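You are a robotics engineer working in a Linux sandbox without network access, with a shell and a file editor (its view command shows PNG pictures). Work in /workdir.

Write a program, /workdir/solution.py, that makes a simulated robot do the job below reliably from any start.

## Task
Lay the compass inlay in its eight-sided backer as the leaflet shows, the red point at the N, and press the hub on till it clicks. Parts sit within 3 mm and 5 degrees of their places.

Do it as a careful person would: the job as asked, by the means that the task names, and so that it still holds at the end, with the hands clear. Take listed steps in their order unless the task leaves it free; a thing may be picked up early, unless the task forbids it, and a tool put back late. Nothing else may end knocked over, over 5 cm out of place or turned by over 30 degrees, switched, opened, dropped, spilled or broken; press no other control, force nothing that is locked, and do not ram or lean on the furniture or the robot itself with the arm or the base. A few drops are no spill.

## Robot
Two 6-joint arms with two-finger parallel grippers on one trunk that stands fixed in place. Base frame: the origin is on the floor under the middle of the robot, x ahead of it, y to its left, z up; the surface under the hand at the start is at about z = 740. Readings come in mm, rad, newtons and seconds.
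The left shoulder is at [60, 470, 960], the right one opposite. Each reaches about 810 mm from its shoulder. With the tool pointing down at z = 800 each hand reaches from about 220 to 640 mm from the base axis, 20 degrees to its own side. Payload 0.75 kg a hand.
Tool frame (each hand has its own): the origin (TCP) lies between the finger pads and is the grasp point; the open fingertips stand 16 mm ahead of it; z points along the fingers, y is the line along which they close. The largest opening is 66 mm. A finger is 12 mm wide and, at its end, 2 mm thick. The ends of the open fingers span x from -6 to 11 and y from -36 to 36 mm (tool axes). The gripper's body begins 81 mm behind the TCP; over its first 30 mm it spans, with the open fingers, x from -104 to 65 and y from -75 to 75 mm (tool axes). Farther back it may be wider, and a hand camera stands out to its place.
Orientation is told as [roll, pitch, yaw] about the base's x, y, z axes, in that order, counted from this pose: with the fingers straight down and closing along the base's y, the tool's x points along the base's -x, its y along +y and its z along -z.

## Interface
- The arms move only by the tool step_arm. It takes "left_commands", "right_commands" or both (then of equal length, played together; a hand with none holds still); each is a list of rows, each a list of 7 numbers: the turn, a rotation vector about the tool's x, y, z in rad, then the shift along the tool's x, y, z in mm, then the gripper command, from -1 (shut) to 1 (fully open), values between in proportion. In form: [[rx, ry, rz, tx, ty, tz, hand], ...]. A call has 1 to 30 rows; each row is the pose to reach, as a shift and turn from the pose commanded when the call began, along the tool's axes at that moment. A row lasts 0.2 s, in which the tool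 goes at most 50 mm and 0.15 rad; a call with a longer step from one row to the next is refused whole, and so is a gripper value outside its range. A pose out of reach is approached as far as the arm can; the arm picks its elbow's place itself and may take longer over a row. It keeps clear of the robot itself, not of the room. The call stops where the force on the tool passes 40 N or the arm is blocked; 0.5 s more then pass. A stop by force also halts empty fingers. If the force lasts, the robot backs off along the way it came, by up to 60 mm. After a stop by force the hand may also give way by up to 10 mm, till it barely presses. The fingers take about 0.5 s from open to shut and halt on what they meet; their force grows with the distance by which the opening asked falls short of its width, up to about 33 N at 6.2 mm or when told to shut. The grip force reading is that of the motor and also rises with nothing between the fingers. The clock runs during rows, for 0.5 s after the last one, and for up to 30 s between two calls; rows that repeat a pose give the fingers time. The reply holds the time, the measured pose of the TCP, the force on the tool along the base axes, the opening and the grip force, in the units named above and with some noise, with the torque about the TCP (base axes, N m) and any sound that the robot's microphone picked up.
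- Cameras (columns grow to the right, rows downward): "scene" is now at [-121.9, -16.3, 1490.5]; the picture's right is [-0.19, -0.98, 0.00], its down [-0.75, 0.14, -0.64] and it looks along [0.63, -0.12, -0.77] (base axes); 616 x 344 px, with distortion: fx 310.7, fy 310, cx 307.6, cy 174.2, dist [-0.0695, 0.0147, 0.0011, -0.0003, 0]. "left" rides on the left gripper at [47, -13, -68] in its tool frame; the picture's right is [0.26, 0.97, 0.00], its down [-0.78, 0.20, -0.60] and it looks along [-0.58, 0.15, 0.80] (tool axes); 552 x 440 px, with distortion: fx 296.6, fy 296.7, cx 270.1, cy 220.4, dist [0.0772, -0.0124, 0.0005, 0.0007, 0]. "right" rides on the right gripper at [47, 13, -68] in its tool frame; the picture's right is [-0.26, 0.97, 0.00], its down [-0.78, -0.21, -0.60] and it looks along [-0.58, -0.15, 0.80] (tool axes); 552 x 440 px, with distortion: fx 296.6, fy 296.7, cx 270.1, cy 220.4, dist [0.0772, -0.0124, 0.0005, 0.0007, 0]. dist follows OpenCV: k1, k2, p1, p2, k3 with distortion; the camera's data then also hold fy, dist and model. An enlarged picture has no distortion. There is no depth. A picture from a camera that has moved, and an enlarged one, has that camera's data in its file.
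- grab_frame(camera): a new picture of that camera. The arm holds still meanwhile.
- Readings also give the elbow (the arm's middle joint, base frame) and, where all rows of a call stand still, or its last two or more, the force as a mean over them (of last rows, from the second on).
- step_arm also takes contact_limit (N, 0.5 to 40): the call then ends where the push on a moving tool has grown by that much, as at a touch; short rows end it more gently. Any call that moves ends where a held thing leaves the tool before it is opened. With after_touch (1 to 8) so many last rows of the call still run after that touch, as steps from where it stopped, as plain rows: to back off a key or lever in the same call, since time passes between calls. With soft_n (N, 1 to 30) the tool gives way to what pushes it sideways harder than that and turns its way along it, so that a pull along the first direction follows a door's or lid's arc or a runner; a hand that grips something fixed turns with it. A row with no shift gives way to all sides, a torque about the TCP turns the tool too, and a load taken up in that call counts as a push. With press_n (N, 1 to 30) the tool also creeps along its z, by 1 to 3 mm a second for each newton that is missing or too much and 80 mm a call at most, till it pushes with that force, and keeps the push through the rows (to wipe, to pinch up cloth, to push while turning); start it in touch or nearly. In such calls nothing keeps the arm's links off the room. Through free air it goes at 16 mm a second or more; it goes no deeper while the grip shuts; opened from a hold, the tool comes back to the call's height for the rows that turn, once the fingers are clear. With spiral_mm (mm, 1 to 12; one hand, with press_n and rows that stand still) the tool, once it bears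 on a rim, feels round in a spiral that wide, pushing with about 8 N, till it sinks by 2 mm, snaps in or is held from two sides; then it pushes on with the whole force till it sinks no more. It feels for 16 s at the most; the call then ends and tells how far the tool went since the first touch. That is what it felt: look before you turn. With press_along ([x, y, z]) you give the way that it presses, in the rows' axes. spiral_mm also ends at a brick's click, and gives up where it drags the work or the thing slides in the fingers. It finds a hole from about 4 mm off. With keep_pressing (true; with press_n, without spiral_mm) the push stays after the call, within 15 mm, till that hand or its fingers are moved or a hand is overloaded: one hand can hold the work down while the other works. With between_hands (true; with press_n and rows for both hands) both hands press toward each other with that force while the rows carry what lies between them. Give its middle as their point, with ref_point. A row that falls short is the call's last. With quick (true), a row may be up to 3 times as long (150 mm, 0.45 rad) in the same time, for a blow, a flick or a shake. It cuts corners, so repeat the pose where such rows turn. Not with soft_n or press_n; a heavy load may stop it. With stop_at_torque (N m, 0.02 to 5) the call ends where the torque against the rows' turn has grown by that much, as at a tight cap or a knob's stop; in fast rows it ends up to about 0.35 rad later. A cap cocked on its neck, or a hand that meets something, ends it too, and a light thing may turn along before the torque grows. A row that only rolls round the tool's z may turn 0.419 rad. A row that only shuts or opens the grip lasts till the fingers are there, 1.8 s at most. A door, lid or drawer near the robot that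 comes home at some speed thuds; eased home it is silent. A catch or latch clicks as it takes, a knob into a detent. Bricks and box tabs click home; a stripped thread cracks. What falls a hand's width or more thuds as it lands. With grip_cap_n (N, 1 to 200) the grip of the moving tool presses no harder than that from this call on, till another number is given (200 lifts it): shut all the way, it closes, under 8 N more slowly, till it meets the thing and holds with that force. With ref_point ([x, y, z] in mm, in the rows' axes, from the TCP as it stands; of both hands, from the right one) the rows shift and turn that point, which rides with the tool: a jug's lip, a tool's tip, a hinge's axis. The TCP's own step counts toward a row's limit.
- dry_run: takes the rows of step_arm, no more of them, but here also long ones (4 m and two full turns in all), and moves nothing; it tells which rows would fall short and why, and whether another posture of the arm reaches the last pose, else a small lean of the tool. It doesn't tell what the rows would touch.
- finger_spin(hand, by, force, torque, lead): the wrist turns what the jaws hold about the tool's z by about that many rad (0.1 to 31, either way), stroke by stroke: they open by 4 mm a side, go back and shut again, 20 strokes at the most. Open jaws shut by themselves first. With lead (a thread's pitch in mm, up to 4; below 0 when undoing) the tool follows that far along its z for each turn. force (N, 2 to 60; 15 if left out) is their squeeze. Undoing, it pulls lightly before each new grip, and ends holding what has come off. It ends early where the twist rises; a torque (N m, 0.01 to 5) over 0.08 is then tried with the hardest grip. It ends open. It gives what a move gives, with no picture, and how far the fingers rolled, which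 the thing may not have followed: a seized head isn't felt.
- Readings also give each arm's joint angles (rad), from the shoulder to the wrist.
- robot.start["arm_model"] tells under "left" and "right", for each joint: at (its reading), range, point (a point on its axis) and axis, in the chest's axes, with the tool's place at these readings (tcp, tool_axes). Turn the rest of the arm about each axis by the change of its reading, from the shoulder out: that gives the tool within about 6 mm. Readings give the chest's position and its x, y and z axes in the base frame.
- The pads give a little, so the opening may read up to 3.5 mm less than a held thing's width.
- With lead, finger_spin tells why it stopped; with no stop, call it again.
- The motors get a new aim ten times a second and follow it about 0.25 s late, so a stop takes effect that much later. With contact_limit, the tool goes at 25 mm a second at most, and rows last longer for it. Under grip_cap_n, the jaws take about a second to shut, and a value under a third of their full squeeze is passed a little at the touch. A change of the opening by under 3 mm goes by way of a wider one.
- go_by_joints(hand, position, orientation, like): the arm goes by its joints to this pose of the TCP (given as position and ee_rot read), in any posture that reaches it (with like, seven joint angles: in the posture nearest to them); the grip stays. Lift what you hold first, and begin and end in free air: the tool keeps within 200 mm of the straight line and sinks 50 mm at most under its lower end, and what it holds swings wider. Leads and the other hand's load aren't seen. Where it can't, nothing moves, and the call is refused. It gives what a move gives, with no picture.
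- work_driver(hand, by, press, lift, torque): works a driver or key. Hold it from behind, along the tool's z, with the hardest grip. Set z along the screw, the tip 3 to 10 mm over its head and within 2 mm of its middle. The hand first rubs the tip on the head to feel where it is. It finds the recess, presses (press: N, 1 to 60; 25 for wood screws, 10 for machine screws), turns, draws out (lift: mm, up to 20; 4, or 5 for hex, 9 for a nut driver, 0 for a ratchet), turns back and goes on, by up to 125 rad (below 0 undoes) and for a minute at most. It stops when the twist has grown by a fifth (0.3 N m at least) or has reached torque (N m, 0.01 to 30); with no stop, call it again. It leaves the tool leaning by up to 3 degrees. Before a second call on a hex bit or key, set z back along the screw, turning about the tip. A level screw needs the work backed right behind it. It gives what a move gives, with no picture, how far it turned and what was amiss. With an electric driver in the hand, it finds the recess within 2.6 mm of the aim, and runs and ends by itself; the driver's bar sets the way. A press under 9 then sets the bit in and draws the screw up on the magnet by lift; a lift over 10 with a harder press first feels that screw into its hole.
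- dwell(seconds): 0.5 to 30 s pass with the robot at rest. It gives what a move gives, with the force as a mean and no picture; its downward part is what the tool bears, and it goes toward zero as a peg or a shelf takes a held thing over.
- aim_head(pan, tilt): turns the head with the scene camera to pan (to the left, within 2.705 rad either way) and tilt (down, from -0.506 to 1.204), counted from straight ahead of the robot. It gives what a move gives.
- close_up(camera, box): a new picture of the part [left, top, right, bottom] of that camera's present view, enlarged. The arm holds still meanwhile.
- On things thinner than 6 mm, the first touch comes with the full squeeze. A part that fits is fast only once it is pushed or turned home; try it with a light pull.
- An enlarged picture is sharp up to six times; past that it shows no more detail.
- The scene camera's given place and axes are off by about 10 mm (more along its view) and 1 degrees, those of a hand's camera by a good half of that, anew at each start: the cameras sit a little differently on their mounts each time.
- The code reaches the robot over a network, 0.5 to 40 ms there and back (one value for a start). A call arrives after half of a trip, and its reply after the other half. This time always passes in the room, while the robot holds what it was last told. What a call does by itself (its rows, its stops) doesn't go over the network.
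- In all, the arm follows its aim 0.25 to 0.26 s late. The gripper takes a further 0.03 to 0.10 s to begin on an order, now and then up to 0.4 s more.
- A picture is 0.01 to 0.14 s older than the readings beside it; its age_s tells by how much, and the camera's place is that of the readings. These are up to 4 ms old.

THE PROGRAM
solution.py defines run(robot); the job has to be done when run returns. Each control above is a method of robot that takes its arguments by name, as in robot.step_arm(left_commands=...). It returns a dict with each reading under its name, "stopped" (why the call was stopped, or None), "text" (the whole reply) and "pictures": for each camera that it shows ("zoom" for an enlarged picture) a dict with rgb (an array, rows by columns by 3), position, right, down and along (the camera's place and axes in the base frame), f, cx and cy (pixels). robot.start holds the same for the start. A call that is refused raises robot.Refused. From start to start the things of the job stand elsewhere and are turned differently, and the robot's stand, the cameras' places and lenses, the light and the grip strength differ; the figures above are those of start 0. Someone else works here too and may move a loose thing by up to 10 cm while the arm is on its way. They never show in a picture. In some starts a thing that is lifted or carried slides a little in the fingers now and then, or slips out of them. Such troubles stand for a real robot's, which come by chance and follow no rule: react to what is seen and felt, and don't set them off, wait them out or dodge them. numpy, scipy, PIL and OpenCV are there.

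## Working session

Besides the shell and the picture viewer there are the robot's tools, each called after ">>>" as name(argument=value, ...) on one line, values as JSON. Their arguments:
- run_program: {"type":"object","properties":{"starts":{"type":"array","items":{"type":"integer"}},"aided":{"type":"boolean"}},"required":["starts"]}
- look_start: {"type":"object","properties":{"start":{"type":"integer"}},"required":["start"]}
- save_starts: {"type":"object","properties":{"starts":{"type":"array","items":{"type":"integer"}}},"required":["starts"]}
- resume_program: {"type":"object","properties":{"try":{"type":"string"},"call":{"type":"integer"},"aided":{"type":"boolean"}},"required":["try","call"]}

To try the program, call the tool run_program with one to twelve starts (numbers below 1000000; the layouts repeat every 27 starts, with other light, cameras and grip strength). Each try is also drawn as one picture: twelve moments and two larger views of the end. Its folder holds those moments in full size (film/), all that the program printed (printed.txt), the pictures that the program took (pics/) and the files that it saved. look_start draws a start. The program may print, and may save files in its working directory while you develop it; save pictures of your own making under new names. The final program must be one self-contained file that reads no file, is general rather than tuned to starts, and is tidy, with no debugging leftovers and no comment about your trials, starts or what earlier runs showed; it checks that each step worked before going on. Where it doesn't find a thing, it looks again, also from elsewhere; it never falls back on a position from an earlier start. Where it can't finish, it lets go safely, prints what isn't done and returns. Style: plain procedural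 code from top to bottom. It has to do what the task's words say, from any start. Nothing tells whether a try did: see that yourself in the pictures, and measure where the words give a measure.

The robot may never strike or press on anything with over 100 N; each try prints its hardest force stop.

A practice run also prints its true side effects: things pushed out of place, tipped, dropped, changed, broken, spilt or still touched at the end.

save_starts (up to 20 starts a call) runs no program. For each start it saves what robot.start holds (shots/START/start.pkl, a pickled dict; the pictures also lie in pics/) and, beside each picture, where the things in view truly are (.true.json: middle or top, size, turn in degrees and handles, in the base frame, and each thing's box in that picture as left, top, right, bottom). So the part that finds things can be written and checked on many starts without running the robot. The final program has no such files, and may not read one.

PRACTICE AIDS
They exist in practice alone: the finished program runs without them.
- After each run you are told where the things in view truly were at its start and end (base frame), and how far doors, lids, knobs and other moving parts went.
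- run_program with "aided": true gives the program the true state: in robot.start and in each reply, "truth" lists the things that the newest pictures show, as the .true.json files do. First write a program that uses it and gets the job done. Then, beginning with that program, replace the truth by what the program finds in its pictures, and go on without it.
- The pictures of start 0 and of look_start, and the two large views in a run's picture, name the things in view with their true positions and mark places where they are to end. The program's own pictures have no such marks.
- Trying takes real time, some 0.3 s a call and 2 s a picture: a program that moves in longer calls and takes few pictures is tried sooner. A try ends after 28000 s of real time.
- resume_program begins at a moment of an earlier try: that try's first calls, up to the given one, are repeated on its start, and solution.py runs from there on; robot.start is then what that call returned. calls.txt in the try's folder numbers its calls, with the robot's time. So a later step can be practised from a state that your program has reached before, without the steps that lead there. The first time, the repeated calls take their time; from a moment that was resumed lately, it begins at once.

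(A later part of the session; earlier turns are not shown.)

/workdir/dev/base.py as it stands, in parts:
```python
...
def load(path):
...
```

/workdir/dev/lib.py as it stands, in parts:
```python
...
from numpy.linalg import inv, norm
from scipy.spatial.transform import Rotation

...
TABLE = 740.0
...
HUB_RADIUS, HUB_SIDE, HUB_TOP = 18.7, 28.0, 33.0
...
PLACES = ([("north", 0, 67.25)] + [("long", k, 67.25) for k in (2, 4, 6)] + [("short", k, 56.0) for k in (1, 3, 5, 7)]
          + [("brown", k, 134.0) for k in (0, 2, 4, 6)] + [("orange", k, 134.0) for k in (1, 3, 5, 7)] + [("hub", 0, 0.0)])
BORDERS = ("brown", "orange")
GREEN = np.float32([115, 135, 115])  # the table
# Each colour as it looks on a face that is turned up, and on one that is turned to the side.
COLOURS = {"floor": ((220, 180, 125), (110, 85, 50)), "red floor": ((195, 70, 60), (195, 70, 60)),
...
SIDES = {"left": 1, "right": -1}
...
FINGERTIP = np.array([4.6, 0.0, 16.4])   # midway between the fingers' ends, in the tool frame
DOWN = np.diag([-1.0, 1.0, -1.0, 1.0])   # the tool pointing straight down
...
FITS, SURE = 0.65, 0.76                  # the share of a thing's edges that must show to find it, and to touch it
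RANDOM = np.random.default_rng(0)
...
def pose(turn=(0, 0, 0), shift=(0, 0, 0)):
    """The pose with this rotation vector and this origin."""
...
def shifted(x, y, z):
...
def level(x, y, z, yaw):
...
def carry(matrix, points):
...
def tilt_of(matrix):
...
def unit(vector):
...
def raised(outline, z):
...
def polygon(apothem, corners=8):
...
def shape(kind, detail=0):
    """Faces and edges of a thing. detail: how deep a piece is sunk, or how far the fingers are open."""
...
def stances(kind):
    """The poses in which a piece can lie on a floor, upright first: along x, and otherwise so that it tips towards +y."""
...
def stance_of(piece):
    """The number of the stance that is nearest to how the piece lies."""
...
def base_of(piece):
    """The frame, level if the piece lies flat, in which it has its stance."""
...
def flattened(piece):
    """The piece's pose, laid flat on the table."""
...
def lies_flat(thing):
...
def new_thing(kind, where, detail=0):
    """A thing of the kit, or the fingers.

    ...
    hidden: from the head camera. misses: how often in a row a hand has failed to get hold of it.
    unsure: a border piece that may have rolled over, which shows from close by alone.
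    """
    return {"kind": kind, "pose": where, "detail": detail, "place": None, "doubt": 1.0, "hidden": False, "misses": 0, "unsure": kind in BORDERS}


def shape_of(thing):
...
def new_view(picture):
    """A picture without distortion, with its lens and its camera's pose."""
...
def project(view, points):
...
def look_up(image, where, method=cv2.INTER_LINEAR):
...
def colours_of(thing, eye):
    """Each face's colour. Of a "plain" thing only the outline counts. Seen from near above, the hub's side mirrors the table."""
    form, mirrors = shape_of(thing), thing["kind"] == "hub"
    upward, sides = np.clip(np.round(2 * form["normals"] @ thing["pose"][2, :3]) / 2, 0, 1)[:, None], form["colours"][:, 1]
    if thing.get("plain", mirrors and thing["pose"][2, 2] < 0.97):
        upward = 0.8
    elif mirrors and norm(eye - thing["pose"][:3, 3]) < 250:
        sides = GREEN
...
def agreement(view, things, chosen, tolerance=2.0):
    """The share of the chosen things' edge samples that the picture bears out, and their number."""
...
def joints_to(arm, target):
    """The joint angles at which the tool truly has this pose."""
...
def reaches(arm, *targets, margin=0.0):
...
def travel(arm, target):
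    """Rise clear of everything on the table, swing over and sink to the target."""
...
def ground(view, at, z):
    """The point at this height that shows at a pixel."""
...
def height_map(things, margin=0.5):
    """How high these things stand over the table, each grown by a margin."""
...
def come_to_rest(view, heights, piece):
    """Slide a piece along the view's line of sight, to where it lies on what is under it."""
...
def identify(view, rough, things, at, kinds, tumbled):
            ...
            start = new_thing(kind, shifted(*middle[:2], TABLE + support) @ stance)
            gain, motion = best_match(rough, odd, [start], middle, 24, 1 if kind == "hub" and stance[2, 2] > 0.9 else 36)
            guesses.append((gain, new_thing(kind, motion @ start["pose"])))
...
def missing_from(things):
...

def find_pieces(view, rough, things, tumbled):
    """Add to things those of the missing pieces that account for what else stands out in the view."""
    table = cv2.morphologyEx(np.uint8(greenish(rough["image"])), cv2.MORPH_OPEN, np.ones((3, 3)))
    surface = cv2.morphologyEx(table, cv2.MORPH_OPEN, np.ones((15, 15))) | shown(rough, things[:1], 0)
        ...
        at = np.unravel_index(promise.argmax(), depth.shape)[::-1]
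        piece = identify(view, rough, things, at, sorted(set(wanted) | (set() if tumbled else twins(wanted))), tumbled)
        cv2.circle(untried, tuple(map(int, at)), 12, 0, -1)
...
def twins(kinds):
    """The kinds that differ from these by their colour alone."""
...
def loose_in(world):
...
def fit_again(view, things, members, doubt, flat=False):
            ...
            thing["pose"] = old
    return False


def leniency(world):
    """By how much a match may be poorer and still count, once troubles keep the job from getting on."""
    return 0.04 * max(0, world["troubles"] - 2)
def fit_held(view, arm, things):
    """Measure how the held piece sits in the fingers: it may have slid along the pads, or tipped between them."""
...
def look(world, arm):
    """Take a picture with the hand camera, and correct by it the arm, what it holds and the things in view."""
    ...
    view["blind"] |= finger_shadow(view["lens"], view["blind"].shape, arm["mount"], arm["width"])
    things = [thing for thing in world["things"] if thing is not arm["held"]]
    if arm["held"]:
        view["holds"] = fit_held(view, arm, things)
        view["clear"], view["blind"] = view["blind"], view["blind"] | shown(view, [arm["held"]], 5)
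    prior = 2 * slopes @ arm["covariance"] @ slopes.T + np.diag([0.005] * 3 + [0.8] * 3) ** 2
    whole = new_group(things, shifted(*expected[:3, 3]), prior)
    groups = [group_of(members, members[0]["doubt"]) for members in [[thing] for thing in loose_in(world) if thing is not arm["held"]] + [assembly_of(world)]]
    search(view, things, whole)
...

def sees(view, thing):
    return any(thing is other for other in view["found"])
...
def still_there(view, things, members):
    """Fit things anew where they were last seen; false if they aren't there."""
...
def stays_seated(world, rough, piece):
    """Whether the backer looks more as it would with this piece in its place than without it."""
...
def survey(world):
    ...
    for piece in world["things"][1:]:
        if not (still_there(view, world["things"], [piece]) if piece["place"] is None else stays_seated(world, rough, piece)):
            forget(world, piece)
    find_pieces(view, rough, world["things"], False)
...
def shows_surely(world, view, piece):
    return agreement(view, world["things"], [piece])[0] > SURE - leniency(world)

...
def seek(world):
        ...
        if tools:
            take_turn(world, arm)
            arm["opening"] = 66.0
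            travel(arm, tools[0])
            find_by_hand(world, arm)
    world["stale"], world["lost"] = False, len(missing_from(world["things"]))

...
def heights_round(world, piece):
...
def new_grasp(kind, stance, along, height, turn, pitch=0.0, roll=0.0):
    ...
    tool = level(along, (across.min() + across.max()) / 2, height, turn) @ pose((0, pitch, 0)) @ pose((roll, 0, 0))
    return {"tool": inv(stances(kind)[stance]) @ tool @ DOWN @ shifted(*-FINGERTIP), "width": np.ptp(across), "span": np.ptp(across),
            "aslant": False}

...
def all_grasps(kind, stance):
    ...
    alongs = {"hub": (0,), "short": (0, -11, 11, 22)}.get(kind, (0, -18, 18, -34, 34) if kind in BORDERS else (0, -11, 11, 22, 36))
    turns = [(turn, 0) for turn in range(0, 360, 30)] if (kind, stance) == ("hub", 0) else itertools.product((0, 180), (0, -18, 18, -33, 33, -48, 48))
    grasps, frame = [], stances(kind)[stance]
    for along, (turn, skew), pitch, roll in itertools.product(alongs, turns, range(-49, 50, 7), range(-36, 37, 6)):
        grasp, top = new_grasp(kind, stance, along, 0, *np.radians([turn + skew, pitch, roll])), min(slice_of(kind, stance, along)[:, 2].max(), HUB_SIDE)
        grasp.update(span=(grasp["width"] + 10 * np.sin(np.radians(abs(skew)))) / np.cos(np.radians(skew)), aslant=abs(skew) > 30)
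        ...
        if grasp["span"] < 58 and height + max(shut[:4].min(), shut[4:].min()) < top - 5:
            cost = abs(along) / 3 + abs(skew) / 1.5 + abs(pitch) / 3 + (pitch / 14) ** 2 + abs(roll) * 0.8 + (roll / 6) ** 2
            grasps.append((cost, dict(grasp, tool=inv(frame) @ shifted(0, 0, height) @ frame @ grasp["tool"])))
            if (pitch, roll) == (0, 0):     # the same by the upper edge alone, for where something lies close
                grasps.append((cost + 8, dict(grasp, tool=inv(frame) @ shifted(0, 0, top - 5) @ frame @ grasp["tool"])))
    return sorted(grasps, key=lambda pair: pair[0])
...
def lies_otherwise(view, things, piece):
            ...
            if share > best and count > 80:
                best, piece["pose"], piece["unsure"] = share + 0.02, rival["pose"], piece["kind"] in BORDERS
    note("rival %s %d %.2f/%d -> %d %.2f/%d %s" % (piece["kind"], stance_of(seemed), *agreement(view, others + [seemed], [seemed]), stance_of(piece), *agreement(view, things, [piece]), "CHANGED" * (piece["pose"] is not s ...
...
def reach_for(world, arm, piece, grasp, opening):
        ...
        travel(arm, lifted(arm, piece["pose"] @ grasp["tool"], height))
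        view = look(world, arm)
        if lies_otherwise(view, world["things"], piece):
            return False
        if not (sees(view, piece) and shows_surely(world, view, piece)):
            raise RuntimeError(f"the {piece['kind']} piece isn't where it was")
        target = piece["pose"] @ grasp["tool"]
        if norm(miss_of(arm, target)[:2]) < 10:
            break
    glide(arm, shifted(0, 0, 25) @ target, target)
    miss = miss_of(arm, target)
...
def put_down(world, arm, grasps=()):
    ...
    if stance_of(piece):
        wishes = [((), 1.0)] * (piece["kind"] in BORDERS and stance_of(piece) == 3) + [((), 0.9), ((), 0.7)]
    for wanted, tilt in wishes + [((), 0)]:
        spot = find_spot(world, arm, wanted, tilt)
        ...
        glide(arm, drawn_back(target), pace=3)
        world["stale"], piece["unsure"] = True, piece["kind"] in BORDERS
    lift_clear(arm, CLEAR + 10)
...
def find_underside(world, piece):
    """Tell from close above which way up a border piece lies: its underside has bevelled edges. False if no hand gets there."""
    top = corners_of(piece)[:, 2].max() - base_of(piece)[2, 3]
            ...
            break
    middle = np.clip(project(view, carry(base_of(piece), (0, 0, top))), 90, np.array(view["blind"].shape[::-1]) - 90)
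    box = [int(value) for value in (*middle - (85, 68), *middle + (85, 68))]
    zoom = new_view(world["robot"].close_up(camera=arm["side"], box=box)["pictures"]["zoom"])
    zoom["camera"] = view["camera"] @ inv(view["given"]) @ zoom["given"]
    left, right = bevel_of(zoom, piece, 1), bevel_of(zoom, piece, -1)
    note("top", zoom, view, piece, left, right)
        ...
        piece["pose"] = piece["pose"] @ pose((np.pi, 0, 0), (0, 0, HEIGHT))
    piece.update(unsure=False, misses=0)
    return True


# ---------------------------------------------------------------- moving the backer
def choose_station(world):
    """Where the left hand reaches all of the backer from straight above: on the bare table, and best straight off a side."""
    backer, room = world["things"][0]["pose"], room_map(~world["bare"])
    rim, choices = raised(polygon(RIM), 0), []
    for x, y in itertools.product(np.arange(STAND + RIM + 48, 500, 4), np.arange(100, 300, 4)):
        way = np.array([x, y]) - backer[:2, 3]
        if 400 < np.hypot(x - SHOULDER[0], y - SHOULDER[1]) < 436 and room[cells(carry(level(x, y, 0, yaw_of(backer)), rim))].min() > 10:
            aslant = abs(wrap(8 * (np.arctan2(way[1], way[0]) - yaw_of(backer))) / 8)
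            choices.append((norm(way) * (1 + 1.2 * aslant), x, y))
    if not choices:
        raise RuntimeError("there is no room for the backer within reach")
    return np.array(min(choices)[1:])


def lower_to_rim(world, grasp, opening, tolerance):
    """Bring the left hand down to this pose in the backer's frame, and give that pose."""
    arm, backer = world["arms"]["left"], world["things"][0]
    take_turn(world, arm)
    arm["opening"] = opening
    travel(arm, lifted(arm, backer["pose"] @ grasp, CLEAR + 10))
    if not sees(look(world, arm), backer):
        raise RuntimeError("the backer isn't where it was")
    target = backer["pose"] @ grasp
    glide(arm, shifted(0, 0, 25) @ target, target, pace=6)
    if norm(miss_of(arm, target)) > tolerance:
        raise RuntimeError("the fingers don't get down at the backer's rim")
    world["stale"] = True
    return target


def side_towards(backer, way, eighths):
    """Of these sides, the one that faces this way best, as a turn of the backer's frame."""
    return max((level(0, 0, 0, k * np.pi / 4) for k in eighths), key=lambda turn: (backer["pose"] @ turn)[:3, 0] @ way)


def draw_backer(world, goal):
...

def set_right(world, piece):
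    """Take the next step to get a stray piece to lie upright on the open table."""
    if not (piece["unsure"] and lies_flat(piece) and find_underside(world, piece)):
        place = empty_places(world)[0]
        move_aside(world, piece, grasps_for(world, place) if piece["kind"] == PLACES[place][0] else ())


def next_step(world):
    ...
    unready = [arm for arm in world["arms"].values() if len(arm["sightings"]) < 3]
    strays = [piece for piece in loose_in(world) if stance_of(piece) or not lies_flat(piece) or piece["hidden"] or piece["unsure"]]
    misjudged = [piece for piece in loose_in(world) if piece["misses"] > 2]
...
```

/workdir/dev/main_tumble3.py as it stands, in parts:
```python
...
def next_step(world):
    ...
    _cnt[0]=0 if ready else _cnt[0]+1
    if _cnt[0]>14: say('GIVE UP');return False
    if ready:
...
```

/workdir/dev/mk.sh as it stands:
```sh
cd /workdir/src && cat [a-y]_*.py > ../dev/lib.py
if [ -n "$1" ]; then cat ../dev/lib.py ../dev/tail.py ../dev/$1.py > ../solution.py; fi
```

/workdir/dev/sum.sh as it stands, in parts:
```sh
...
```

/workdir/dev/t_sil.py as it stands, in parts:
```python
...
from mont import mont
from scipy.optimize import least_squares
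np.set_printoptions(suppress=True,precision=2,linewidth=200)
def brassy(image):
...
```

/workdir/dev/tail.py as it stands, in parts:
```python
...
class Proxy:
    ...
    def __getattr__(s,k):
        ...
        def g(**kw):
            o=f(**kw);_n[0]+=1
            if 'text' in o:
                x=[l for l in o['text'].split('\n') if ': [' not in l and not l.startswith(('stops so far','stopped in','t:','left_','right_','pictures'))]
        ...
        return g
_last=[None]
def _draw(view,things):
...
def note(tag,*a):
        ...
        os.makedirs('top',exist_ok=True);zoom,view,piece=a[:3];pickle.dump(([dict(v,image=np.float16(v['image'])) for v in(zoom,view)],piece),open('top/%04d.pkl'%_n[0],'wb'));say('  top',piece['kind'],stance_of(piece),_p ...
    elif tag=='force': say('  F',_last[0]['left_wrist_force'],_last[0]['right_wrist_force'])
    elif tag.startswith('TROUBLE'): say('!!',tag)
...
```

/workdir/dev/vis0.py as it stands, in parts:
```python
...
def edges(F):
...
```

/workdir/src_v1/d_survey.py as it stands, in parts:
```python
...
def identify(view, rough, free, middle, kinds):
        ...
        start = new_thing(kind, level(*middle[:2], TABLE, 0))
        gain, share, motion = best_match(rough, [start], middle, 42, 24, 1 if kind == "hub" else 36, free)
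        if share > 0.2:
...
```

View /workdir/pics/a.png

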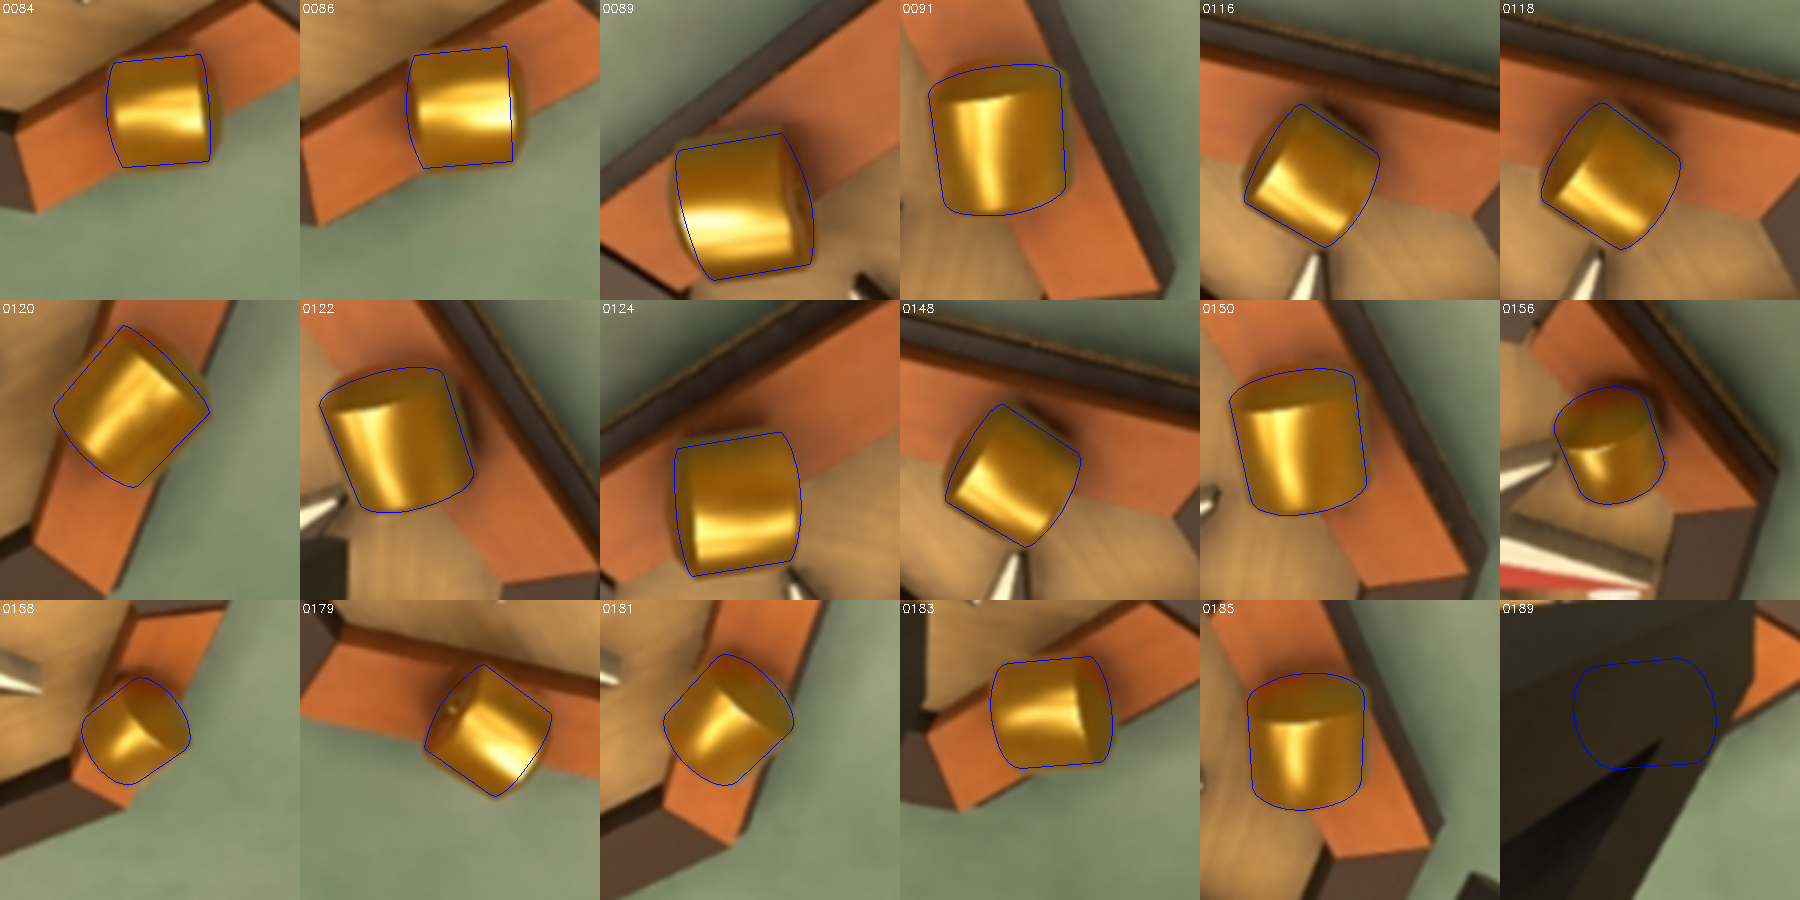

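```bash
cd /workdir; cat dev/sub.py; cp -r src dev/src_prehub; python - <<'E'
import sys;sys.path.insert(0,'dev')
from sub import sub
sub('a_geometry.py',
('from scipy.spatial.transform','from scipy.optimize import least_squares\nfrom scipy.spatial.transform'),
('BORDERS = ("brown", "orange")\n','BORDERS = ("brown", "orange")\nALIKE = BORDERS + ("hub",)           # from afar these look the same whichever way up they lie\n'),
('    unsure: a border piece that may have rolled over','    unsure: it may have rolled over'),
('"unsure": kind in BORDERS}\n','"unsure": kind in ALIKE}\n\n\ndef is_stray_hub(thing):\n    """Unless it stands on the table, the shiny hub can\'t be told by its edges."""\n    return thing["kind"] == "hub" and thing["unsure"]\n'))
sub('b_vision.py',
('''    form, mirrors = shape_of(thing), thing["kind"] == "hub"
''','''    form = shape_of(thing)
'''),
('thing.get("plain", mirrors and thing["pose"][2, 2] < 0.97)','thing.get("plain")'),
('elif mirrors and','elif thing["kind"] == "hub" and'))
sub('d_survey.py',
('1 if kind == "hub" and stance[2, 2] > 0.9 else 36','1 if kind == "hub" else 36'),
('''def find_pieces(view, rough, things, tumbled):
    """Add to things those of the missing pieces that account for what else stands out in the view."""
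''','''def brass_outline(view, width):
    """The convex outline of a brass-coloured spot that is about so many pixels wide, or None."""
    red, green, blue = cv2.split(cv2.GaussianBlur(view["image"], (0, 0), width / 80).clip(0) + 8)
    tint = red * blue / green ** 2
    brass = np.uint8((tint < 0.78 * np.median(tint[~view["blind"]])) & (red > 0.93 * green) & ~view["blind"])
    for way, share in ((cv2.MORPH_OPEN, 0.05), (cv2.MORPH_CLOSE, 0.15)):
        brass = cv2.morphologyEx(brass, way, np.ones((2 * round(share * width) + 1,) * 2))
    hulls = [cv2.convexHull(outline)[:, 0] for outline in cv2.findContours(brass, cv2.RETR_EXTERNAL, cv2.CHAIN_APPROX_SIMPLE)[0]]
    return max((hull for hull in hulls if 0.35 < cv2.contourArea(hull) / width ** 2 < 2), key=cv2.contourArea, default=None)


def find_hub(view, things):
    """Add the hub to things if its colour shows in an overhead view, as though it stood upright."""
    outline = brass_outline(view, 40)
    if outline is not None:
        hub = new_thing("hub", shifted(*ground(view, cv2.minEnclosingCircle(outline)[0], TABLE + HUB_TOP / 2)[:2], TABLE))
        come_to_rest(view, height_map(things), hub)
        things.append(hub)


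def find_pieces(view, rough, things, tumbled):
    """Add to things those of the missing pieces that account for what else stands out in the view."""
    if tumbled and "hub" in missing_from(things):
        find_hub(view, things)
'''),
('sorted(set(wanted) | (set() if tumbled else twins(wanted)))','sorted(set(wanted) - {"hub"} if tumbled else set(wanted) | twins(wanted))'))
sub('e_hand.py',
('''    things = [thing for thing in world["things"] if thing is not arm["held"]]
    if arm["held"]:
        view["holds"] = fit_held(view, arm, things)
''','''    things = [thing for thing in world["things"] if thing is not arm["held"] and not is_stray_hub(thing)]
    if arm["held"]:
        view["holds"] = is_stray_hub(arm["held"]) or fit_held(view, arm, things)
'''),
('[[thing] for thing in loose_in(world) if thing is not arm["held"]]','[[thing] for thing in things[1:] if thing["place"] is None]'),
('''def sees(view, thing):''','''def zoom_on(arm, view, point):
    """An enlarged view about a point, from where the hand camera has just looked."""
    middle = np.clip(project(view, point), 90, np.array(view["blind"].shape[::-1]) - 90)
    box = [int(value) for value in (*middle - (85, 68), *middle + (85, 68))]
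    zoom = new_view(arm["robot"].close_up(camera=arm["side"], box=box)["pictures"]["zoom"])
    return dict(zoom, camera=view["camera"] @ inv(view["given"]) @ zoom["given"])


def sees(view, thing):'''))
sub('f_world.py',
('''        if not (still_there(view, world["things"], [piece]) if piece["place"] is None else stays_seated(world, rough, piece)):
''','''        if is_stray_hub(piece) or not (still_there(view, world["things"], [piece]) if piece["place"] is None else stays_seated(world, rough, piece)):
'''),
('''    return agreement(view, world["things"], [piece])[0] > SURE - leniency(world)''','''    return is_stray_hub(piece) or agreement(view, world["things"], [piece])[0] > SURE - leniency(world)'''))
sub('g_handling.py',
('''    turns = [(turn, 0) for turn in range(0, 360, 30)] if (kind, stance) == ("hub", 0) else itertools.product((0, 180), (0, -18, 18, -33, 33, -48, 48))
    grasps, frame = [], stances(kind)[stance]
    for along, (turn, skew), pitch, roll in itertools.product(alongs, turns, range(-49, 50, 7), range(-36, 37, 6)):
''','''    turns, skews = ((90, 270) if stance else range(0, 360, 30), (0,)) if kind == "hub" else ((0, 180), (0, -18, 18, -33, 33, -48, 48))
    grasps, frame = [], stances(kind)[stance]
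    for along, turn, skew, pitch, roll in itertools.product(alongs, turns, skews, range(-49, 50, 7), range(-36, 37, 6)):
'''),
('''(roll / 6) ** 2
''','''(roll / 6) ** 2
            if kind == "hub" and stance:    # leaning one way, the hand can turn it by a quarter as it leans the other
                cost += 45 - 60 * (frame @ grasp["tool"])[1, 2]
'''),
('''    return {"tool": inv(stances(kind)[stance]) @ tool @ DOWN @ shifted(*-FINGERTIP), "width": np.ptp(across), "span": np.ptp(across),
            "aslant": False}''','''    width = 2 * HUB_RADIUS if kind == "hub" else np.ptp(across)
    return {"tool": inv(stances(kind)[stance]) @ tool @ DOWN @ shifted(*-FINGERTIP), "width": width, "span": width, "aslant": False}'''),
('rival["pose"], piece["kind"] in BORDERS','rival["pose"], piece["kind"] in ALIKE'),
('''        view = look(world, arm)
        if lies_otherwise(''','''        view = look(world, arm)
        if is_stray_hub(piece):
            break
        if lies_otherwise('''),
('''        target = piece["pose"] @ grasp["tool"]
        if norm(miss_of(arm, target)[:2]) < 10:
            break
''','''        if norm(miss_of(arm, piece["pose"] @ grasp["tool"])[:2]) < 10:
            break
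    target = piece["pose"] @ grasp["tool"]
'''),
('''        wishes = [((), 1.0)] * (piece["kind"] in BORDERS and stance_of(piece) == 3) + [((), 0.9), ((), 0.7)]
''','''        steep = (1.55, 1.35, 1.15) if piece["kind"] == "hub" else (1.0,) * (piece["kind"] in BORDERS and stance_of(piece) == 3)
        wishes = [((), tilt) for tilt in steep + (0.9, 0.7)]
'''),
('True, piece["kind"] in BORDERS','True, piece["kind"] in ALIKE'),
('''    middle = np.clip(project(view, carry(base_of(piece), (0, 0, top))), 90, np.array(view["blind"].shape[::-1]) - 90)
    box = [int(value) for value in (*middle - (85, 68), *middle + (85, 68))]
    zoom = new_view(world["robot"].close_up(camera=arm["side"], box=box)["pictures"]["zoom"])
    zoom["camera"] = view["camera"] @ inv(view["given"]) @ zoom["given"]
''','''    zoom = zoom_on(arm, view, carry(base_of(piece), (0, 0, top)))
'''),
('''    piece.update(unsure=False, misses=0)
    return True
''','''    piece.update(unsure=False, misses=0)
    return True


def hub_views(world, hub):
    """Enlarged views of the hub from all sides that a hand gets to, each with the hub's outline."""
    middle, heights, rounds = carry(hub["pose"], (0, 0, HUB_TOP / 2)), heights_round(world, hub), []
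    for arm in world["arms"].values():
        tools = [level(*middle, k * np.pi / 3) @ DOWN @ shifted(100, -25 * SIDES[arm["side"]], -60) for k in RANDOM.random() + np.arange(6)]
        rounds.append((arm, [tool for tool in tools if reaches(arm, tool, margin=0.05) and hand_room(world, tool) > 8
                             and hand_fits(arm, heights, shifted(-15, 0, -15) @ tool, 66)]))
    (arm, tools), views = max(rounds, key=lambda pair: len(pair[1])), []
    take_turn(world, arm)
    arm["opening"] = 66.0
    for tool in sorted(tools, key=lambda tool: joints_to(arm, tool)[5]):
        travel(arm, tool)
        zoom = zoom_on(arm, look(world, arm), middle)
        views.append(dict(zoom, outline=brass_outline(zoom, 40 * zoom["lens"][0, 0] / norm(zoom["camera"][:3, 3] - middle))))
    note("hubviews", views, hub)
    return [view for view in views if view["outline"] is not None]


def fit_drum(views, middle):
    """The pose of the middle of the hub's drum that suits its outlines best, either way round, and by how much it misses them."""
    ways = unit(polygon(1, 24))
    rims = np.vstack([raised(ways * (HUB_RADIUS - 1), z) for z in (-HUB_SIDE / 2, HUB_SIDE / 2)])

    def drum(numbers):
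        return level(*numbers[:4]) @ pose((numbers[4], 0, 0))

    def misses(numbers):
        return np.concatenate([((project(view, carry(drum(numbers), rims)) @ ways.T).max(0) - (view["outline"] @ ways.T).max(0))
                               * norm(view["camera"][:3, 3] - middle) / view["lens"][0, 0] for view in views])

    best = min((least_squares(misses, (*middle, yaw, tilt), loss="cauchy", x_scale=(1, 1, 1, 0.05, 0.05))
                for yaw, tilt in itertools.product(np.arange(6) * np.pi / 6, (0.2, 0.9, 1.6, 2.3))), key=lambda fit: fit.cost)
    return drum(best.x), np.median(abs(best.fun))


def pit_of(views, end):
    """How sharply the middle of an end of the hub is marked, in the view that faces it best; None if none does."""
    facing, view = max(((unit((view["camera"] - end)[:3, 3]) @ end[:3, 2], view) for view in views), key=lambda pair: pair[0])
    x, y = np.mgrid[-8:8:0.25, -8:8:0.25]
    shade = np.log(look_up(view["image"][..., 0], project(view, carry(end, np.dstack([x, y, 0 * x])))).clip(0) + 8)
    return np.std(cv2.GaussianBlur(shade, (0, 0), 1.5) - cv2.GaussianBlur(shade, (0, 0), 4)) if facing > 0.4 else None


def find_hub_pose(world, hub):
    """Tell from close by how the hub lies: by its outline, and by the hole in its underside."""
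    hub["misses"] += 1
    views = hub_views(world, hub)
    drum, miss = fit_drum(views, carry(hub["pose"], (0, 0, HUB_TOP / 2))) if len(views) > 1 else (None, np.inf)
    if miss > 1.5:
        raise RuntimeError("the hub isn't where it was")
    ends = [drum @ pose((turn, 0, 0)) @ shifted(0, 0, HUB_SIDE / 2) for turn in (0, np.pi)]
    hub["pose"] = min(ends, key=lambda end: pit_of(views, end) or 0.03) @ shifted(0, 0, -HUB_SIDE)
    note("hubfit", hub, len(views), miss, [pit_of(views, end) for end in ends])
    if tilt_of(hub["pose"]) < 0.15 and hub["pose"][2, 3] < TABLE + 5:
        hub.update(pose=flattened(hub), unsure=False, misses=0, doubt=3.0)
'''))
sub('h_job.py',
('''    if not (piece["unsure"] and lies_flat(piece) and find_underside(world, piece)):
        place = empty_places(world)[0]
        move_aside(world, piece, grasps_for(world, place) if piece["kind"] == PLACES[place][0] else ())
''','''    if is_stray_hub(piece):
        find_hub_pose(world, piece)
    elif piece["unsure"] and lies_flat(piece):
        find_underside(world, piece)
    if is_stray(piece):
        place = empty_places(world)[0]
        move_aside(world, piece, grasps_for(world, place) if piece["kind"] == PLACES[place][0] else ())
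'''),
('''def set_right(world, piece):''','''def is_stray(piece):
    return stance_of(piece) or not lies_flat(piece) or piece["hidden"] or piece["unsure"]


def set_right(world, piece):'''),
('''if stance_of(piece) or not lies_flat(piece) or piece["hidden"] or piece["unsure"]]''','if is_stray(piece)]'))
sub('g_handling.py',
(''' its underside has bevelled edges. False if no hand gets there."""''',''' its underside has bevelled edges."""'''),
('''    else:
        return False
    take_turn(world, arm)
    arm["opening"] = 66.0
    piece["misses"] += 1''','''    else:
        return
    take_turn(world, arm)
    arm["opening"] = 66.0
    piece["misses"] += 1'''),
('''    piece.update(unsure=False, misses=0)
    return True
''','''    piece.update(unsure=False, misses=0)
'''))
s=open('dev/tail.py').read()
s=s.replace("    elif tag=='force'","""    elif tag=='hubviews':
        os.makedirs('hubv',exist_ok=True);pickle.dump(([dict(v,image=np.float16(v['image'])) for v in a[0]],a[1],_truth[0]),open('hubv/%04d.pkl'%_n[0],'wb'));say('  hubviews',[v['outline'] is not None for v in a[0]],'TRUE',_truth[0])
    elif tag=='hubfit': say('  hubfit',carry(a[0]['pose'],(0,0,16.5))-(0,0,TABLE),'tilt',round(np.degrees(tilt_of(a[0]['pose']))),'views %d miss %.2f'%a[1:3],[x and round(float(x),3) for x in a[3]])
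    elif tag=='force'""")
s=s.replace("            if 'text' in o:","""            for t in o.get('truth') or []:
                if 'hub' in t['name']: _truth[0]=(_n[0],t['centre'],t.get('tilt'),t.get('yaw'),t.get('size'))
            if 'text' in o:""").replace("_last=[None]","_last=[None];_truth=[None]")
open('dev/tail.py','w').write(s)
E
grep -n '"hub"' src/*.py | wc -l; sh dev/mk.sh main_tumble3; python -c "
import sys;sys.path.insert(0,'dev')
from lib import *
for s in range(4):
    g=all_grasps('hub',s);print(len(g),[(round(c),np.round((stances('hub')[s]@x['tool'])[:3,2],2),np.round(carry(stances('hub')[s]@x['tool'],FINGERTIP),1),x['span']) for c,x in g[:2]])
"
```

```text
def sub(p,*pairs):
    s=open('/workdir/src/'+p).read()
    for a,b in pairs:
        assert s.count(a)>=1,(p,a)
        s=s.replace(a,b)
    open('/workdir/src/'+p,'w').write(s)
def swap(p,start,end,new):
    s=open('/workdir/src/'+p).read();a=s.index(start);b=s.index(end,a+1) if end else len(s)
    open('/workdir/src/'+p,'w').write(s[:a]+new+s[b:])
22
1824 [(0, array([ 0.,  0., -1.]), array([ 0.,  0., 16.]), np.float64(37.4)), (0, array([ 0.,  0., -1.]), array([ 0.,  0., 16.]), np.float64(37.4))]
304 [(28, array([ 0.  ,  0.67, -0.74]), array([ 0. , -5.7, 12.6]), np.float64(37.4)), (28, array([ 0.  ,  0.67, -0.74]), array([ 0. , -5.7, 12.5]), np.float64(37.4))]
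304 [(28, array([ 0.  ,  0.67, -0.74]), array([-0. , -5.7, 12.6]), np.float64(37.4)), (28, array([ 0.  ,  0.67, -0.74]), array([-0. , -5.7, 12.5]), np.float64(37.4))]
304 [(28, array([ 0.  ,  0.67, -0.74]), array([ 0. , -0. , 12.6]), np.float64(37.4)), (28, array([ 0.  ,  0.67, -0.74]), array([ 0. , -0. , 12.5]), np.float64(37.4))]
```

```bash
cd /workdir; sed -i "s/if _cnt\[0\]>14: say/if _cnt[0]>14 or time.time()-_t0>420: say/; s/_plan=\[('hub',1.2,50).*/_plan=[('hub',1.2,30),('hub',1.3,60),('hub',1.3,15),('hub',1.1,70),('hub',0.9,60),('hub',1.0,40)]/" dev/main_tumble3.py; sh dev/mk.sh main_tumble3
```

```text
(no output)
```

>>> run_program(starts=[71,72,81], aided=true)

```text
start 71: the program ran to its end; ended at 459 s after 220 calls; force stops 0; side effects: none; picture: runs/057_start71/film.png
truly, at the start (base frame, mm): north point middle [653.0, 196.0, 751.0], turned -92.0 degrees; long point middle [707.0, 277.0, 751.0], turned -98.0 degrees; long point middle [686.0, 335.0, 751.0], turned -94.0 degrees; long point middle [505.0, 473.0, 751.0], turned -124.0 degrees; short point middle [485.0, 227.0, 751.0], turned 115.0 degrees; short point middle [573.0, 251.0, 751.0], turned 90.0 degrees; short point middle [415.0, 245.0, 751.0], turned 2.0 degrees; short point middle [410.0, 375.0, 751.0], turned 70.0 degrees; brown border piece middle [314.0, -13.0, 751.0], turned -92.0 degrees; orange border piece middle [553.0, -201.0, 751.0], turned -179.0 degrees; brown border piece middle [528.0, -344.0, 751.0], turned -5.0 degrees; orange border piece middle [577.0, -422.0, 751.0], turned 168.0 degrees; brown border piece middle [345.0, -163.0, 751.0], turned 100.0 degrees; orange border piece middle [485.0, -273.0, 751.0], turned 169.0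 degrees; brown border piece middle [705.0, -334.0, 751.0], turned 105.0 degrees; orange border piece middle [398.0, -456.0, 751.0], turned -110.0 degrees
truly, at the end (base frame, mm): north point middle [653.0, 196.0, 751.0], turned -92.0 degrees; long point middle [707.0, 277.0, 751.0], turned -98.0 degrees; long point middle [686.0, 335.0, 751.0], turned -94.0 degrees; long point middle [505.0, 473.0, 751.0], turned -124.0 degrees; short point middle [485.0, 227.0, 751.0], turned 115.0 degrees; short point middle [573.0, 251.0, 751.0], turned 90.0 degrees; short point middle [415.0, 245.0, 751.0], turned 2.0 degrees; short point middle [410.0, 375.0, 751.0], turned 70.0 degrees; brown border piece middle [314.0, -13.0, 751.0], turned -92.0 degrees; orange border piece middle [553.0, -201.0, 751.0], turned -179.0 degrees; brown border piece middle [528.0, -344.0, 751.0], turned -5.0 degrees; orange border piece middle [577.0, -422.0, 751.0], turned 168.0 degrees; brown border piece middle [345.0, -163.0, 751.0], turned 100.0 degrees; orange border piece middle [485.0, -273.0, 751.0], turned 169.0 degrees; brown border piece middle [705.0, -334.0, 751.0], turned 105.0 degrees; orange border piece middle [398.0, -456.0, 751.0], turned -110.0 degrees
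The inlay is laid and the hub has clicked on; the backer stands 0 mm from where it stood.

start 72: the program ran to its end; ended at 452 s after 217 calls; force stops 0; side effects: none; picture: runs/057_start72/film.png
truly, at the start (base frame, mm): north point middle [671.0, 213.0, 751.0], turned -111.0 degrees; long point middle [616.0, 277.0, 751.0], turned -90.0 degrees; long point middle [641.0, 364.0, 751.0], turned 123.0 degrees; long point middle [599.0, 487.0, 751.0], turned -162.0 degrees; short point middle [481.0, 209.0, 751.0], turned -73.0 degrees; short point middle [351.0, 223.0, 751.0], turned -133.0 degrees; short point middle [358.0, 315.0, 751.0], turned 87.0 degrees; short point middle [485.0, 426.0, 751.0], turned -128.0 degrees; brown border piece middle [491.0, -205.0, 751.0], turned -6.0 degrees; orange border piece middle [710.0, -296.0, 751.0], turned 179.0 degrees; brown border piece middle [346.0, -121.0, 751.0], turned 101.0 degrees; orange border piece middle [788.0, -423.0, 751.0], turned -167.0 degrees; brown border piece middle [473.0, -319.0, 751.0], turned 8.0 degrees; orange border piece middle [659.0, -205.0, 751.0], turned -7.0 degrees; brown border piece middle [640.0, -382.0, 751.0], turned -3.0 degrees; orange border piece middle [502.0, -416.0, 751.0], turned 137.0 degrees
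truly, at the end (base frame, mm): north point middle [671.0, 213.0, 751.0], turned -111.0 degrees; long point middle [616.0, 277.0, 751.0], turned -90.0 degrees; long point middle [641.0, 364.0, 751.0], turned 123.0 degrees; long point middle [599.0, 487.0, 751.0], turned -162.0 degrees; short point middle [481.0, 209.0, 751.0], turned -73.0 degrees; short point middle [351.0, 223.0, 751.0], turned -133.0 degrees; short point middle [358.0, 315.0, 751.0], turned 87.0 degrees; short point middle [485.0, 426.0, 751.0], turned -128.0 degrees; brown border piece middle [491.0, -205.0, 751.0], turned -6.0 degrees; orange border piece middle [710.0, -296.0, 751.0], turned 179.0 degrees; brown border piece middle [346.0, -121.0, 751.0], turned 101.0 degrees; orange border piece middle [788.0, -423.0, 751.0], turned -167.0 degrees; brown border piece middle [473.0, -319.0, 751.0], turned 8.0 degrees; orange border piece middle [659.0, -205.0, 751.0], turned -7.0 degrees; brown border piece middle [640.0, -382.0, 751.0], turned -3.0 degrees; orange border piece middle [502.0, -416.0, 751.0], turned 137.0 degrees
The inlay is laid and the hub has clicked on; the backer stands 0 mm from where it stood.

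start 81: the program ran to its end; ended at 468 s after 232 calls; force stops 0; side effects: none; picture: runs/057_start81/film.png
truly, at the start (base frame, mm): north point middle [675.0, 211.0, 751.0], turned -83.0 degrees; long point middle [564.0, 269.0, 751.0], turned -93.0 degrees; long point middle [745.0, 279.0, 751.0], turned -95.0 degrees; long point middle [560.0, 447.0, 751.0], turned -107.0 degrees; short point middle [456.0, 223.0, 751.0], turned -113.0 degrees; short point middle [507.0, 319.0, 751.0], turned 92.0 degrees; short point middle [349.0, 299.0, 751.0], turned -4.0 degrees; short point middle [456.0, 415.0, 751.0], turned -94.0 degrees; brown border piece middle [455.0, -208.0, 751.0], turned 167.0 degrees; orange border piece middle [715.0, -280.0, 751.0], turned -2.0 degrees; brown border piece middle [493.0, -368.0, 751.0], turned -1.0 degrees; orange border piece middle [639.0, -431.0, 751.0], turned 31.0 degrees; brown border piece middle [405.0, -283.0, 751.0], turned 11.0 degrees; orange border piece middle [654.0, -201.0, 751.0], turned -8.0 degrees; brown border piece middle [657.0, -341.0, 751.0], turned 3.0 degrees; orange border piece middle [336.0, -387.0, 751.0], turned -161.0 degrees
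truly, at the end (base frame, mm): north point middle [675.0, 211.0, 751.0], turned -83.0 degrees; long point middle [564.0, 269.0, 751.0], turned -93.0 degrees; long point middle [745.0, 279.0, 751.0], turned -95.0 degrees; long point middle [560.0, 447.0, 751.0], turned -107.0 degrees; short point middle [458.0, 225.0, 751.0], turned -115.0 degrees; short point middle [507.0, 319.0, 751.0], turned 92.0 degrees; brown border piece middle [455.0, -208.0, 751.0], turned 167.0 degrees; orange border piece middle [715.0, -280.0, 751.0], turned -2.0 degrees; brown border piece middle [493.0, -368.0, 751.0], turned -1.0 degrees; orange border piece middle [639.0, -431.0, 751.0], turned 31.0 degrees; brown border piece middle [405.0, -283.0, 751.0], turned 11.0 degrees; orange border piece middle [654.0, -201.0, 751.0], turned -8.0 degrees; brown border piece middle [657.0, -341.0, 751.0], turned 3.0 degrees; orange border piece middle [336.0, -387.0, 751.0], turned -161.0 degrees; gold hub middle [359.0, 91.0, 757.0], turned 42.0 degrees; inlay backer middle [562.0, 0.0, 751.0], turned -90.0 degrees
Trouble: stopped in row 1 (left hand): the held thing left the tool
The inlay is laid and the hub has clicked on; the backer stands 0 mm from where it stood.
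```

```bash
cd /workdir; for s in 71 72 81; do sh dev/sum.sh 057_start$s | grep -v "route\|rival hub 0 0.9\|rival hub 0 1"; echo; done
```

```text
[12] survey 18 backer [570 -10 0 -1] missing [] strays [] 31s
[38] pick l hub [305 117 0 0] lean [-0. 0.] at [ 0. 0. 16.] open 59.0
[41] miss [ 0.4 -1.2 0.2]
[43] w 36.2 of 37.4
[44] DROP hub [309 132 72 180]
[60] survey 18 backer [570 -10 0 -1] missing [] strays [] 130s
[77] hubviews [True, True, True, True, True] TRUE None
[77] hubfit [307.6 88. 16.9] tilt 0 views 5 miss 0.38 [None, 0.016]
[77] pick l hub [308 88 0 154] lean [0. 0.] at [ 0. 0. 16.] open 59.0
[80] rival hub 0 0.79/129 -> 0 0.79/129 
[81] miss [ 0.3 -0.5 -0.2]
[83] w 36.7 of 37.4
[84] DROP hub [311 104 111 -28]
[100] survey 18 backer [570 -10 0 -1] missing [] strays [] 208s
[107] hubviews [True, True] TRUE None
[107] hubfit [280.8 -9. 18.7] tilt 91 views 2 miss 0.45 [None, 0.005]
[107] pick l hub [290 -22 19 36] lean [-13.4 -23.3] at [ 0. 3.4 16.5] open 54.0
[111] miss [ 0. 1.5 -2.9]
[112] miss [ 0.6 -0.4 2.4]
[114] w 36.8 of 37.4
[115] put [285.8 102.8] 157.5 0.7 0.0
[118] miss [-0.1 0.3 -2.1]
[133] survey 18 backer [570 -10 0 -1] missing [] strays [] 270s
[144] hubviews [True, True, True] TRUE None
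[144] hubfit [272.9 85.4 18.9] tilt 89 views 3 miss 0.38 [0.078, 0.009]
[144] pick r hub [282 99 19 145] lean [-20. 0.] at [ 0. 4.5 16.5] open 59.0
[151] miss [-0.3 0.7 1.1]
[153] w 36.4 of 37.4
[154] put [ 278. -175.5] -0.0 1.15 0.0
[157] miss [-1.6 -4.2 -4.2]
[171] survey 18 backer [570 -10 0 -1] missing [] strays [] 338s
[182] hubviews [True, True, True] TRUE None
[182] hubfit [ 271.5 -171.9 17.6] tilt 2 views 3 miss 0.40 [0.029, None]
[182] pick r hub [ 271 -172 0 33] lean [-0. -0.] at [ 0. 0. 16.] open 59.0
[185] miss [0.8 1.3 1.2]
[187] w 36.6 of 37.4
[188] DROP hub [ 283 -184 67 -148]
[203] survey 18 backer [570 -10 0 -1] missing [] strays [] 390s
[210] hubviews [True, True] TRUE None
[210] hubfit [ 260.5 -160.9 17.3] tilt 2 views 2 miss 0.23 [0.02, None]
[210] pick r hub [ 260 -161 0 106] lean [0. 0.] at [ 0. 0. 16.] open 59.0
[212] rival hub 0 0.78/126 -> 0 0.78/126 
[213] miss [1. 1.5 1. ]
[215] w 36.5 of 37.4
[216] DROP hub [ 246 -162 103 -74]
[217] REPLY step_arm None ["right hand out of reach, approached as far as the arm can: row 20 (row 20: the arm would meet the robot's body; short by 3
[218] REPLY step_arm None ["right hand out of reach, approached as far as the arm can: row 1 (row 1: the arm would meet the robot's body; short by 6.0
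[220] GIVE UP
[220] END 430s

[12] survey 18 backer [569 12 0 1] missing [] strays [] 34s
[37] pick l hub [338 120 0 1] lean [-0. 0.] at [ 0. 0. 16.] open 59.0
[40] miss [ 0.4 -0. -0.2]
[42] w 36.2 of 37.4
[43] DROP hub [ 341 135 72 -179]
[59] survey 18 backer [569 12 0 1] missing [] strays [] 132s
[76] hubviews [True, True, True, True, True] TRUE None
[76] hubfit [415.8 118.6 18.6] tilt 88 views 5 miss 0.50 [0.071, 0.006]
[76] pick l hub [422 103 18 20] lean [-40.2 0. ] at [ 0. 6.1 16.5] open 59.0
[80] miss [ 0.5 -1.6 2.2]
[82] w 36.2 of 37.4
[83] put [390.6 126.6] -45.0 1.55 0.0
[86] miss [-0.5 -0.1 -2.3]
[101] survey 18 backer [569 12 0 1] missing [] strays [] 205s
[120] hubviews [True, True, True, True, True, True] TRUE None
[120] hubfit [391.7 127.9 16.6] tilt 0 views 6 miss 0.37 [0.016, None]
[120] pick l hub [392 128 0 80] lean [-0. 0.] at [ 0. 0. 16.] open 59.0
[123] miss [0. 0.9 0.1]
[125] w 36.5 of 37.4
[126] DROP hub [ 377 134 112 -100]
[143] survey 18 backer [569 12 0 1] missing [] strays [] 279s
[163] hubviews [True, True, True, True, True, True] TRUE None
[163] hubfit [411.2 150. 16.5] tilt 0 views 6 miss 0.37 [0.015, None]
[163] pick l hub [411 150 0 100] lean [ 0. -0.] at [ 0. 0. 16.] open 59.0
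[166] miss [ 0.1 -0.3 0.4]
[168] w 36.1 of 37.4
[169] DROP hub [395 152 67 -81]
[186] survey 18 backer [569 12 0 1] missing [] strays [] 352s
[206] hubviews [True, True, True, True, True, True] TRUE None
[206] hubfit [439.4 157.9 16.5] tilt 0 views 6 miss 0.42 [0.009, None]
[206] pick l hub [439 158 0 88] lean [-0. -0.] at [ 0. 0. 16.] open 59.0
[209] miss [-0.4 0.3 0.2]
[211] w 36.5 of 37.4
[212] DROP hub [425 163 104 -91]
[217] GIVE UP
[217] END 420s

[12] survey 18 backer [567 10 0 0] missing [] strays [] 33s
[37] pick l hub [340 199 0 0] lean [-0. 0.] at [ 0. 0. 16.] open 59.0
[40] miss [ 1.9 -0.7 0.8]
[42] w 37.0 of 37.4
[43] DROP hub [ 342 214 74 -176]
[44] REPLY step_arm stopped in row 1 (left hand): the held thing left the tool; the commanded pose is now the measured one []
[44] !! TROUBLE RuntimeError('stopped in row 1 (left hand): the held thing left the tool; the commanded pose is now the measured one')
[57] survey 18 backer [567 10 0 0] missing [] strays [] 125s
[73] hubviews [True, True, True, True, True] TRUE None
[73] hubfit [339.6 201.5 16.8] tilt 1 views 5 miss 0.35 [0.012, None]
[73] pick l hub [339 201 0 148] lean [-0. 0.] at [ 0. 0. 16.] open 59.0
[76] rival hub 0 0.78/134 -> 0 0.78/134 
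[77] miss [ 0.6 -0.1 1.4]
[79] w 36.5 of 37.4
[80] DROP hub [335 217 112 -1]
[97] survey 18 backer [567 10 0 0] missing [] strays [] 210s
[107] hubviews [True, True, True] TRUE None
[107] hubfit [569.6 186.1 18.6] tilt 89 views 3 miss 0.40 [0.068, None]
[107] pick l hub [573 202 18 170] lean [-6.2 0. ] at [ 0. 3.3 16.5] open 59.0
[110] miss [-0.9 0.1 -1.1]
[112] w 36.8 of 37.4
[113] put [398.3 190.2] -112.5 0.9 0.0
[116] miss [-1.6 2. -0.7]
[131] survey 18 backer [567 10 0 0] missing [] strays [] 276s
[147] hubviews [True, True, True, True, True] TRUE None
[147] hubfit [386.5 196.2 16.8] tilt 1 views 5 miss 0.32 [0.017, None]
[147] pick l hub [386 196 0 122] lean [ 0. -0.] at [ 0. 0. 16.] open 59.0
[150] miss [ 0.1 -0.8 0.8]
[152] w 36.2 of 37.4
[153] DROP hub [370 192 67 -60]
[169] survey 18 backer [567 10 0 0] missing [] strays [] 341s
[185] hubviews [True, True, True, True, True] TRUE None
[185] hubfit [412.4 221.9 16.7] tilt 0 views 5 miss 0.34 [0.016, None]
[185] pick l hub [412 222 0 30] lean [-0. 0.] at [ 0. 0. 16.] open 59.0
[188] miss [ 0.6 -0.7 0.1]
[190] w 36.5 of 37.4
[191] DROP hub [ 409 237 106 -146]
[208] survey 18 backer [567 10 0 0] missing [] strays [] 408s
[221] hubviews [True, True, True, True] TRUE None
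[221] hubfit [383.5 68.5 18.2] tilt 90 views 4 miss 0.42 [0.007, 0.089]
[221] pick l hub [377 53 18 155] lean [ 0.2 -0. ] at [ 0. 4.3 16.5] open 44.0
[224] miss [1. 0.5 0.2]
[226] w 35.4 of 37.4
[227] put [374.9 110.9] 135.0 0.9 0.0
[229] miss [-0.1 0.5 -1. ]
[232] GIVE UP
[232] END 468s
```

```bash
cd /workdir; python - <<'E'
import sys;sys.path.insert(0,'dev')
from sub import sub
sub('f_world.py',('return is_stray_hub(piece) or agreement','return piece["kind"] == "hub" or agreement'))
sub('g_handling.py',('pit_of(views, end) or 0.03)','pit_of(views, end) or 0.045)'))
E
cat > dev/flip.txt <<'E'
_fh=find_hub_pose;_fl=[0]
def find_hub_pose(world,hub):
    _fh(world,hub)
    if stance_of(hub) in(1,2):
        _fl[0]+=1
        if _fl[0]%3==1: say('FLIP');hub['pose']=hub['pose']@pose((np.pi,0,0),(0,0,HUB_SIDE))
E
cat dev/flip.txt >> dev/main_tumble3.py; cat dev/flip.txt >> dev/main_hub.py; sed -i 's/_t0>420/_t0>520/' dev/main_tumble3.py; sh dev/mk.sh main_tumble3
cat > dev/t_hv.py <<'E'
import sys,pickle,glob
sys.path.insert(0,'/workdir/dev')
from lib import *
from mont import mont
rows=[]
for f in sys.argv[1:]:
    V,hub,_=pickle.load(open(f,'rb'));V=[dict(v,image=np.float32(v['image'])) for v in V];G=[v for v in V if v['outline'] is not None]
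    d=fit_drum(G,carry(hub['pose'],(0,0,16)))[0] if len(G)>1 else hub['pose'];r=[]
    for v in V:
        im=np.uint8(v['image'].clip(0,255))[...,::-1].copy()
        if v['outline'] is not None: cv2.polylines(im,[v['outline']],True,(255,0,255),2)
        for z in(-14,14): cv2.polylines(im,[np.int32(project(v,carry(d,raised(polygon(17.7,24),z))))],True,(255,0,0),1)
        r.append(cv2.resize(im,(280,224),interpolation=cv2.INTER_AREA))
    rows+=r+[np.zeros((224,280,3),np.uint8)]*(6-len(r))
mont(rows,6,'pics/a.png')
E
python dev/t_hv.py runs/057_start71/hubv/{0107,0182}.pkl runs/057_start72/hubv/{0076,0120}.pkl runs/057_start81/hubv/0221.pkl
```

```text
(no output)
```

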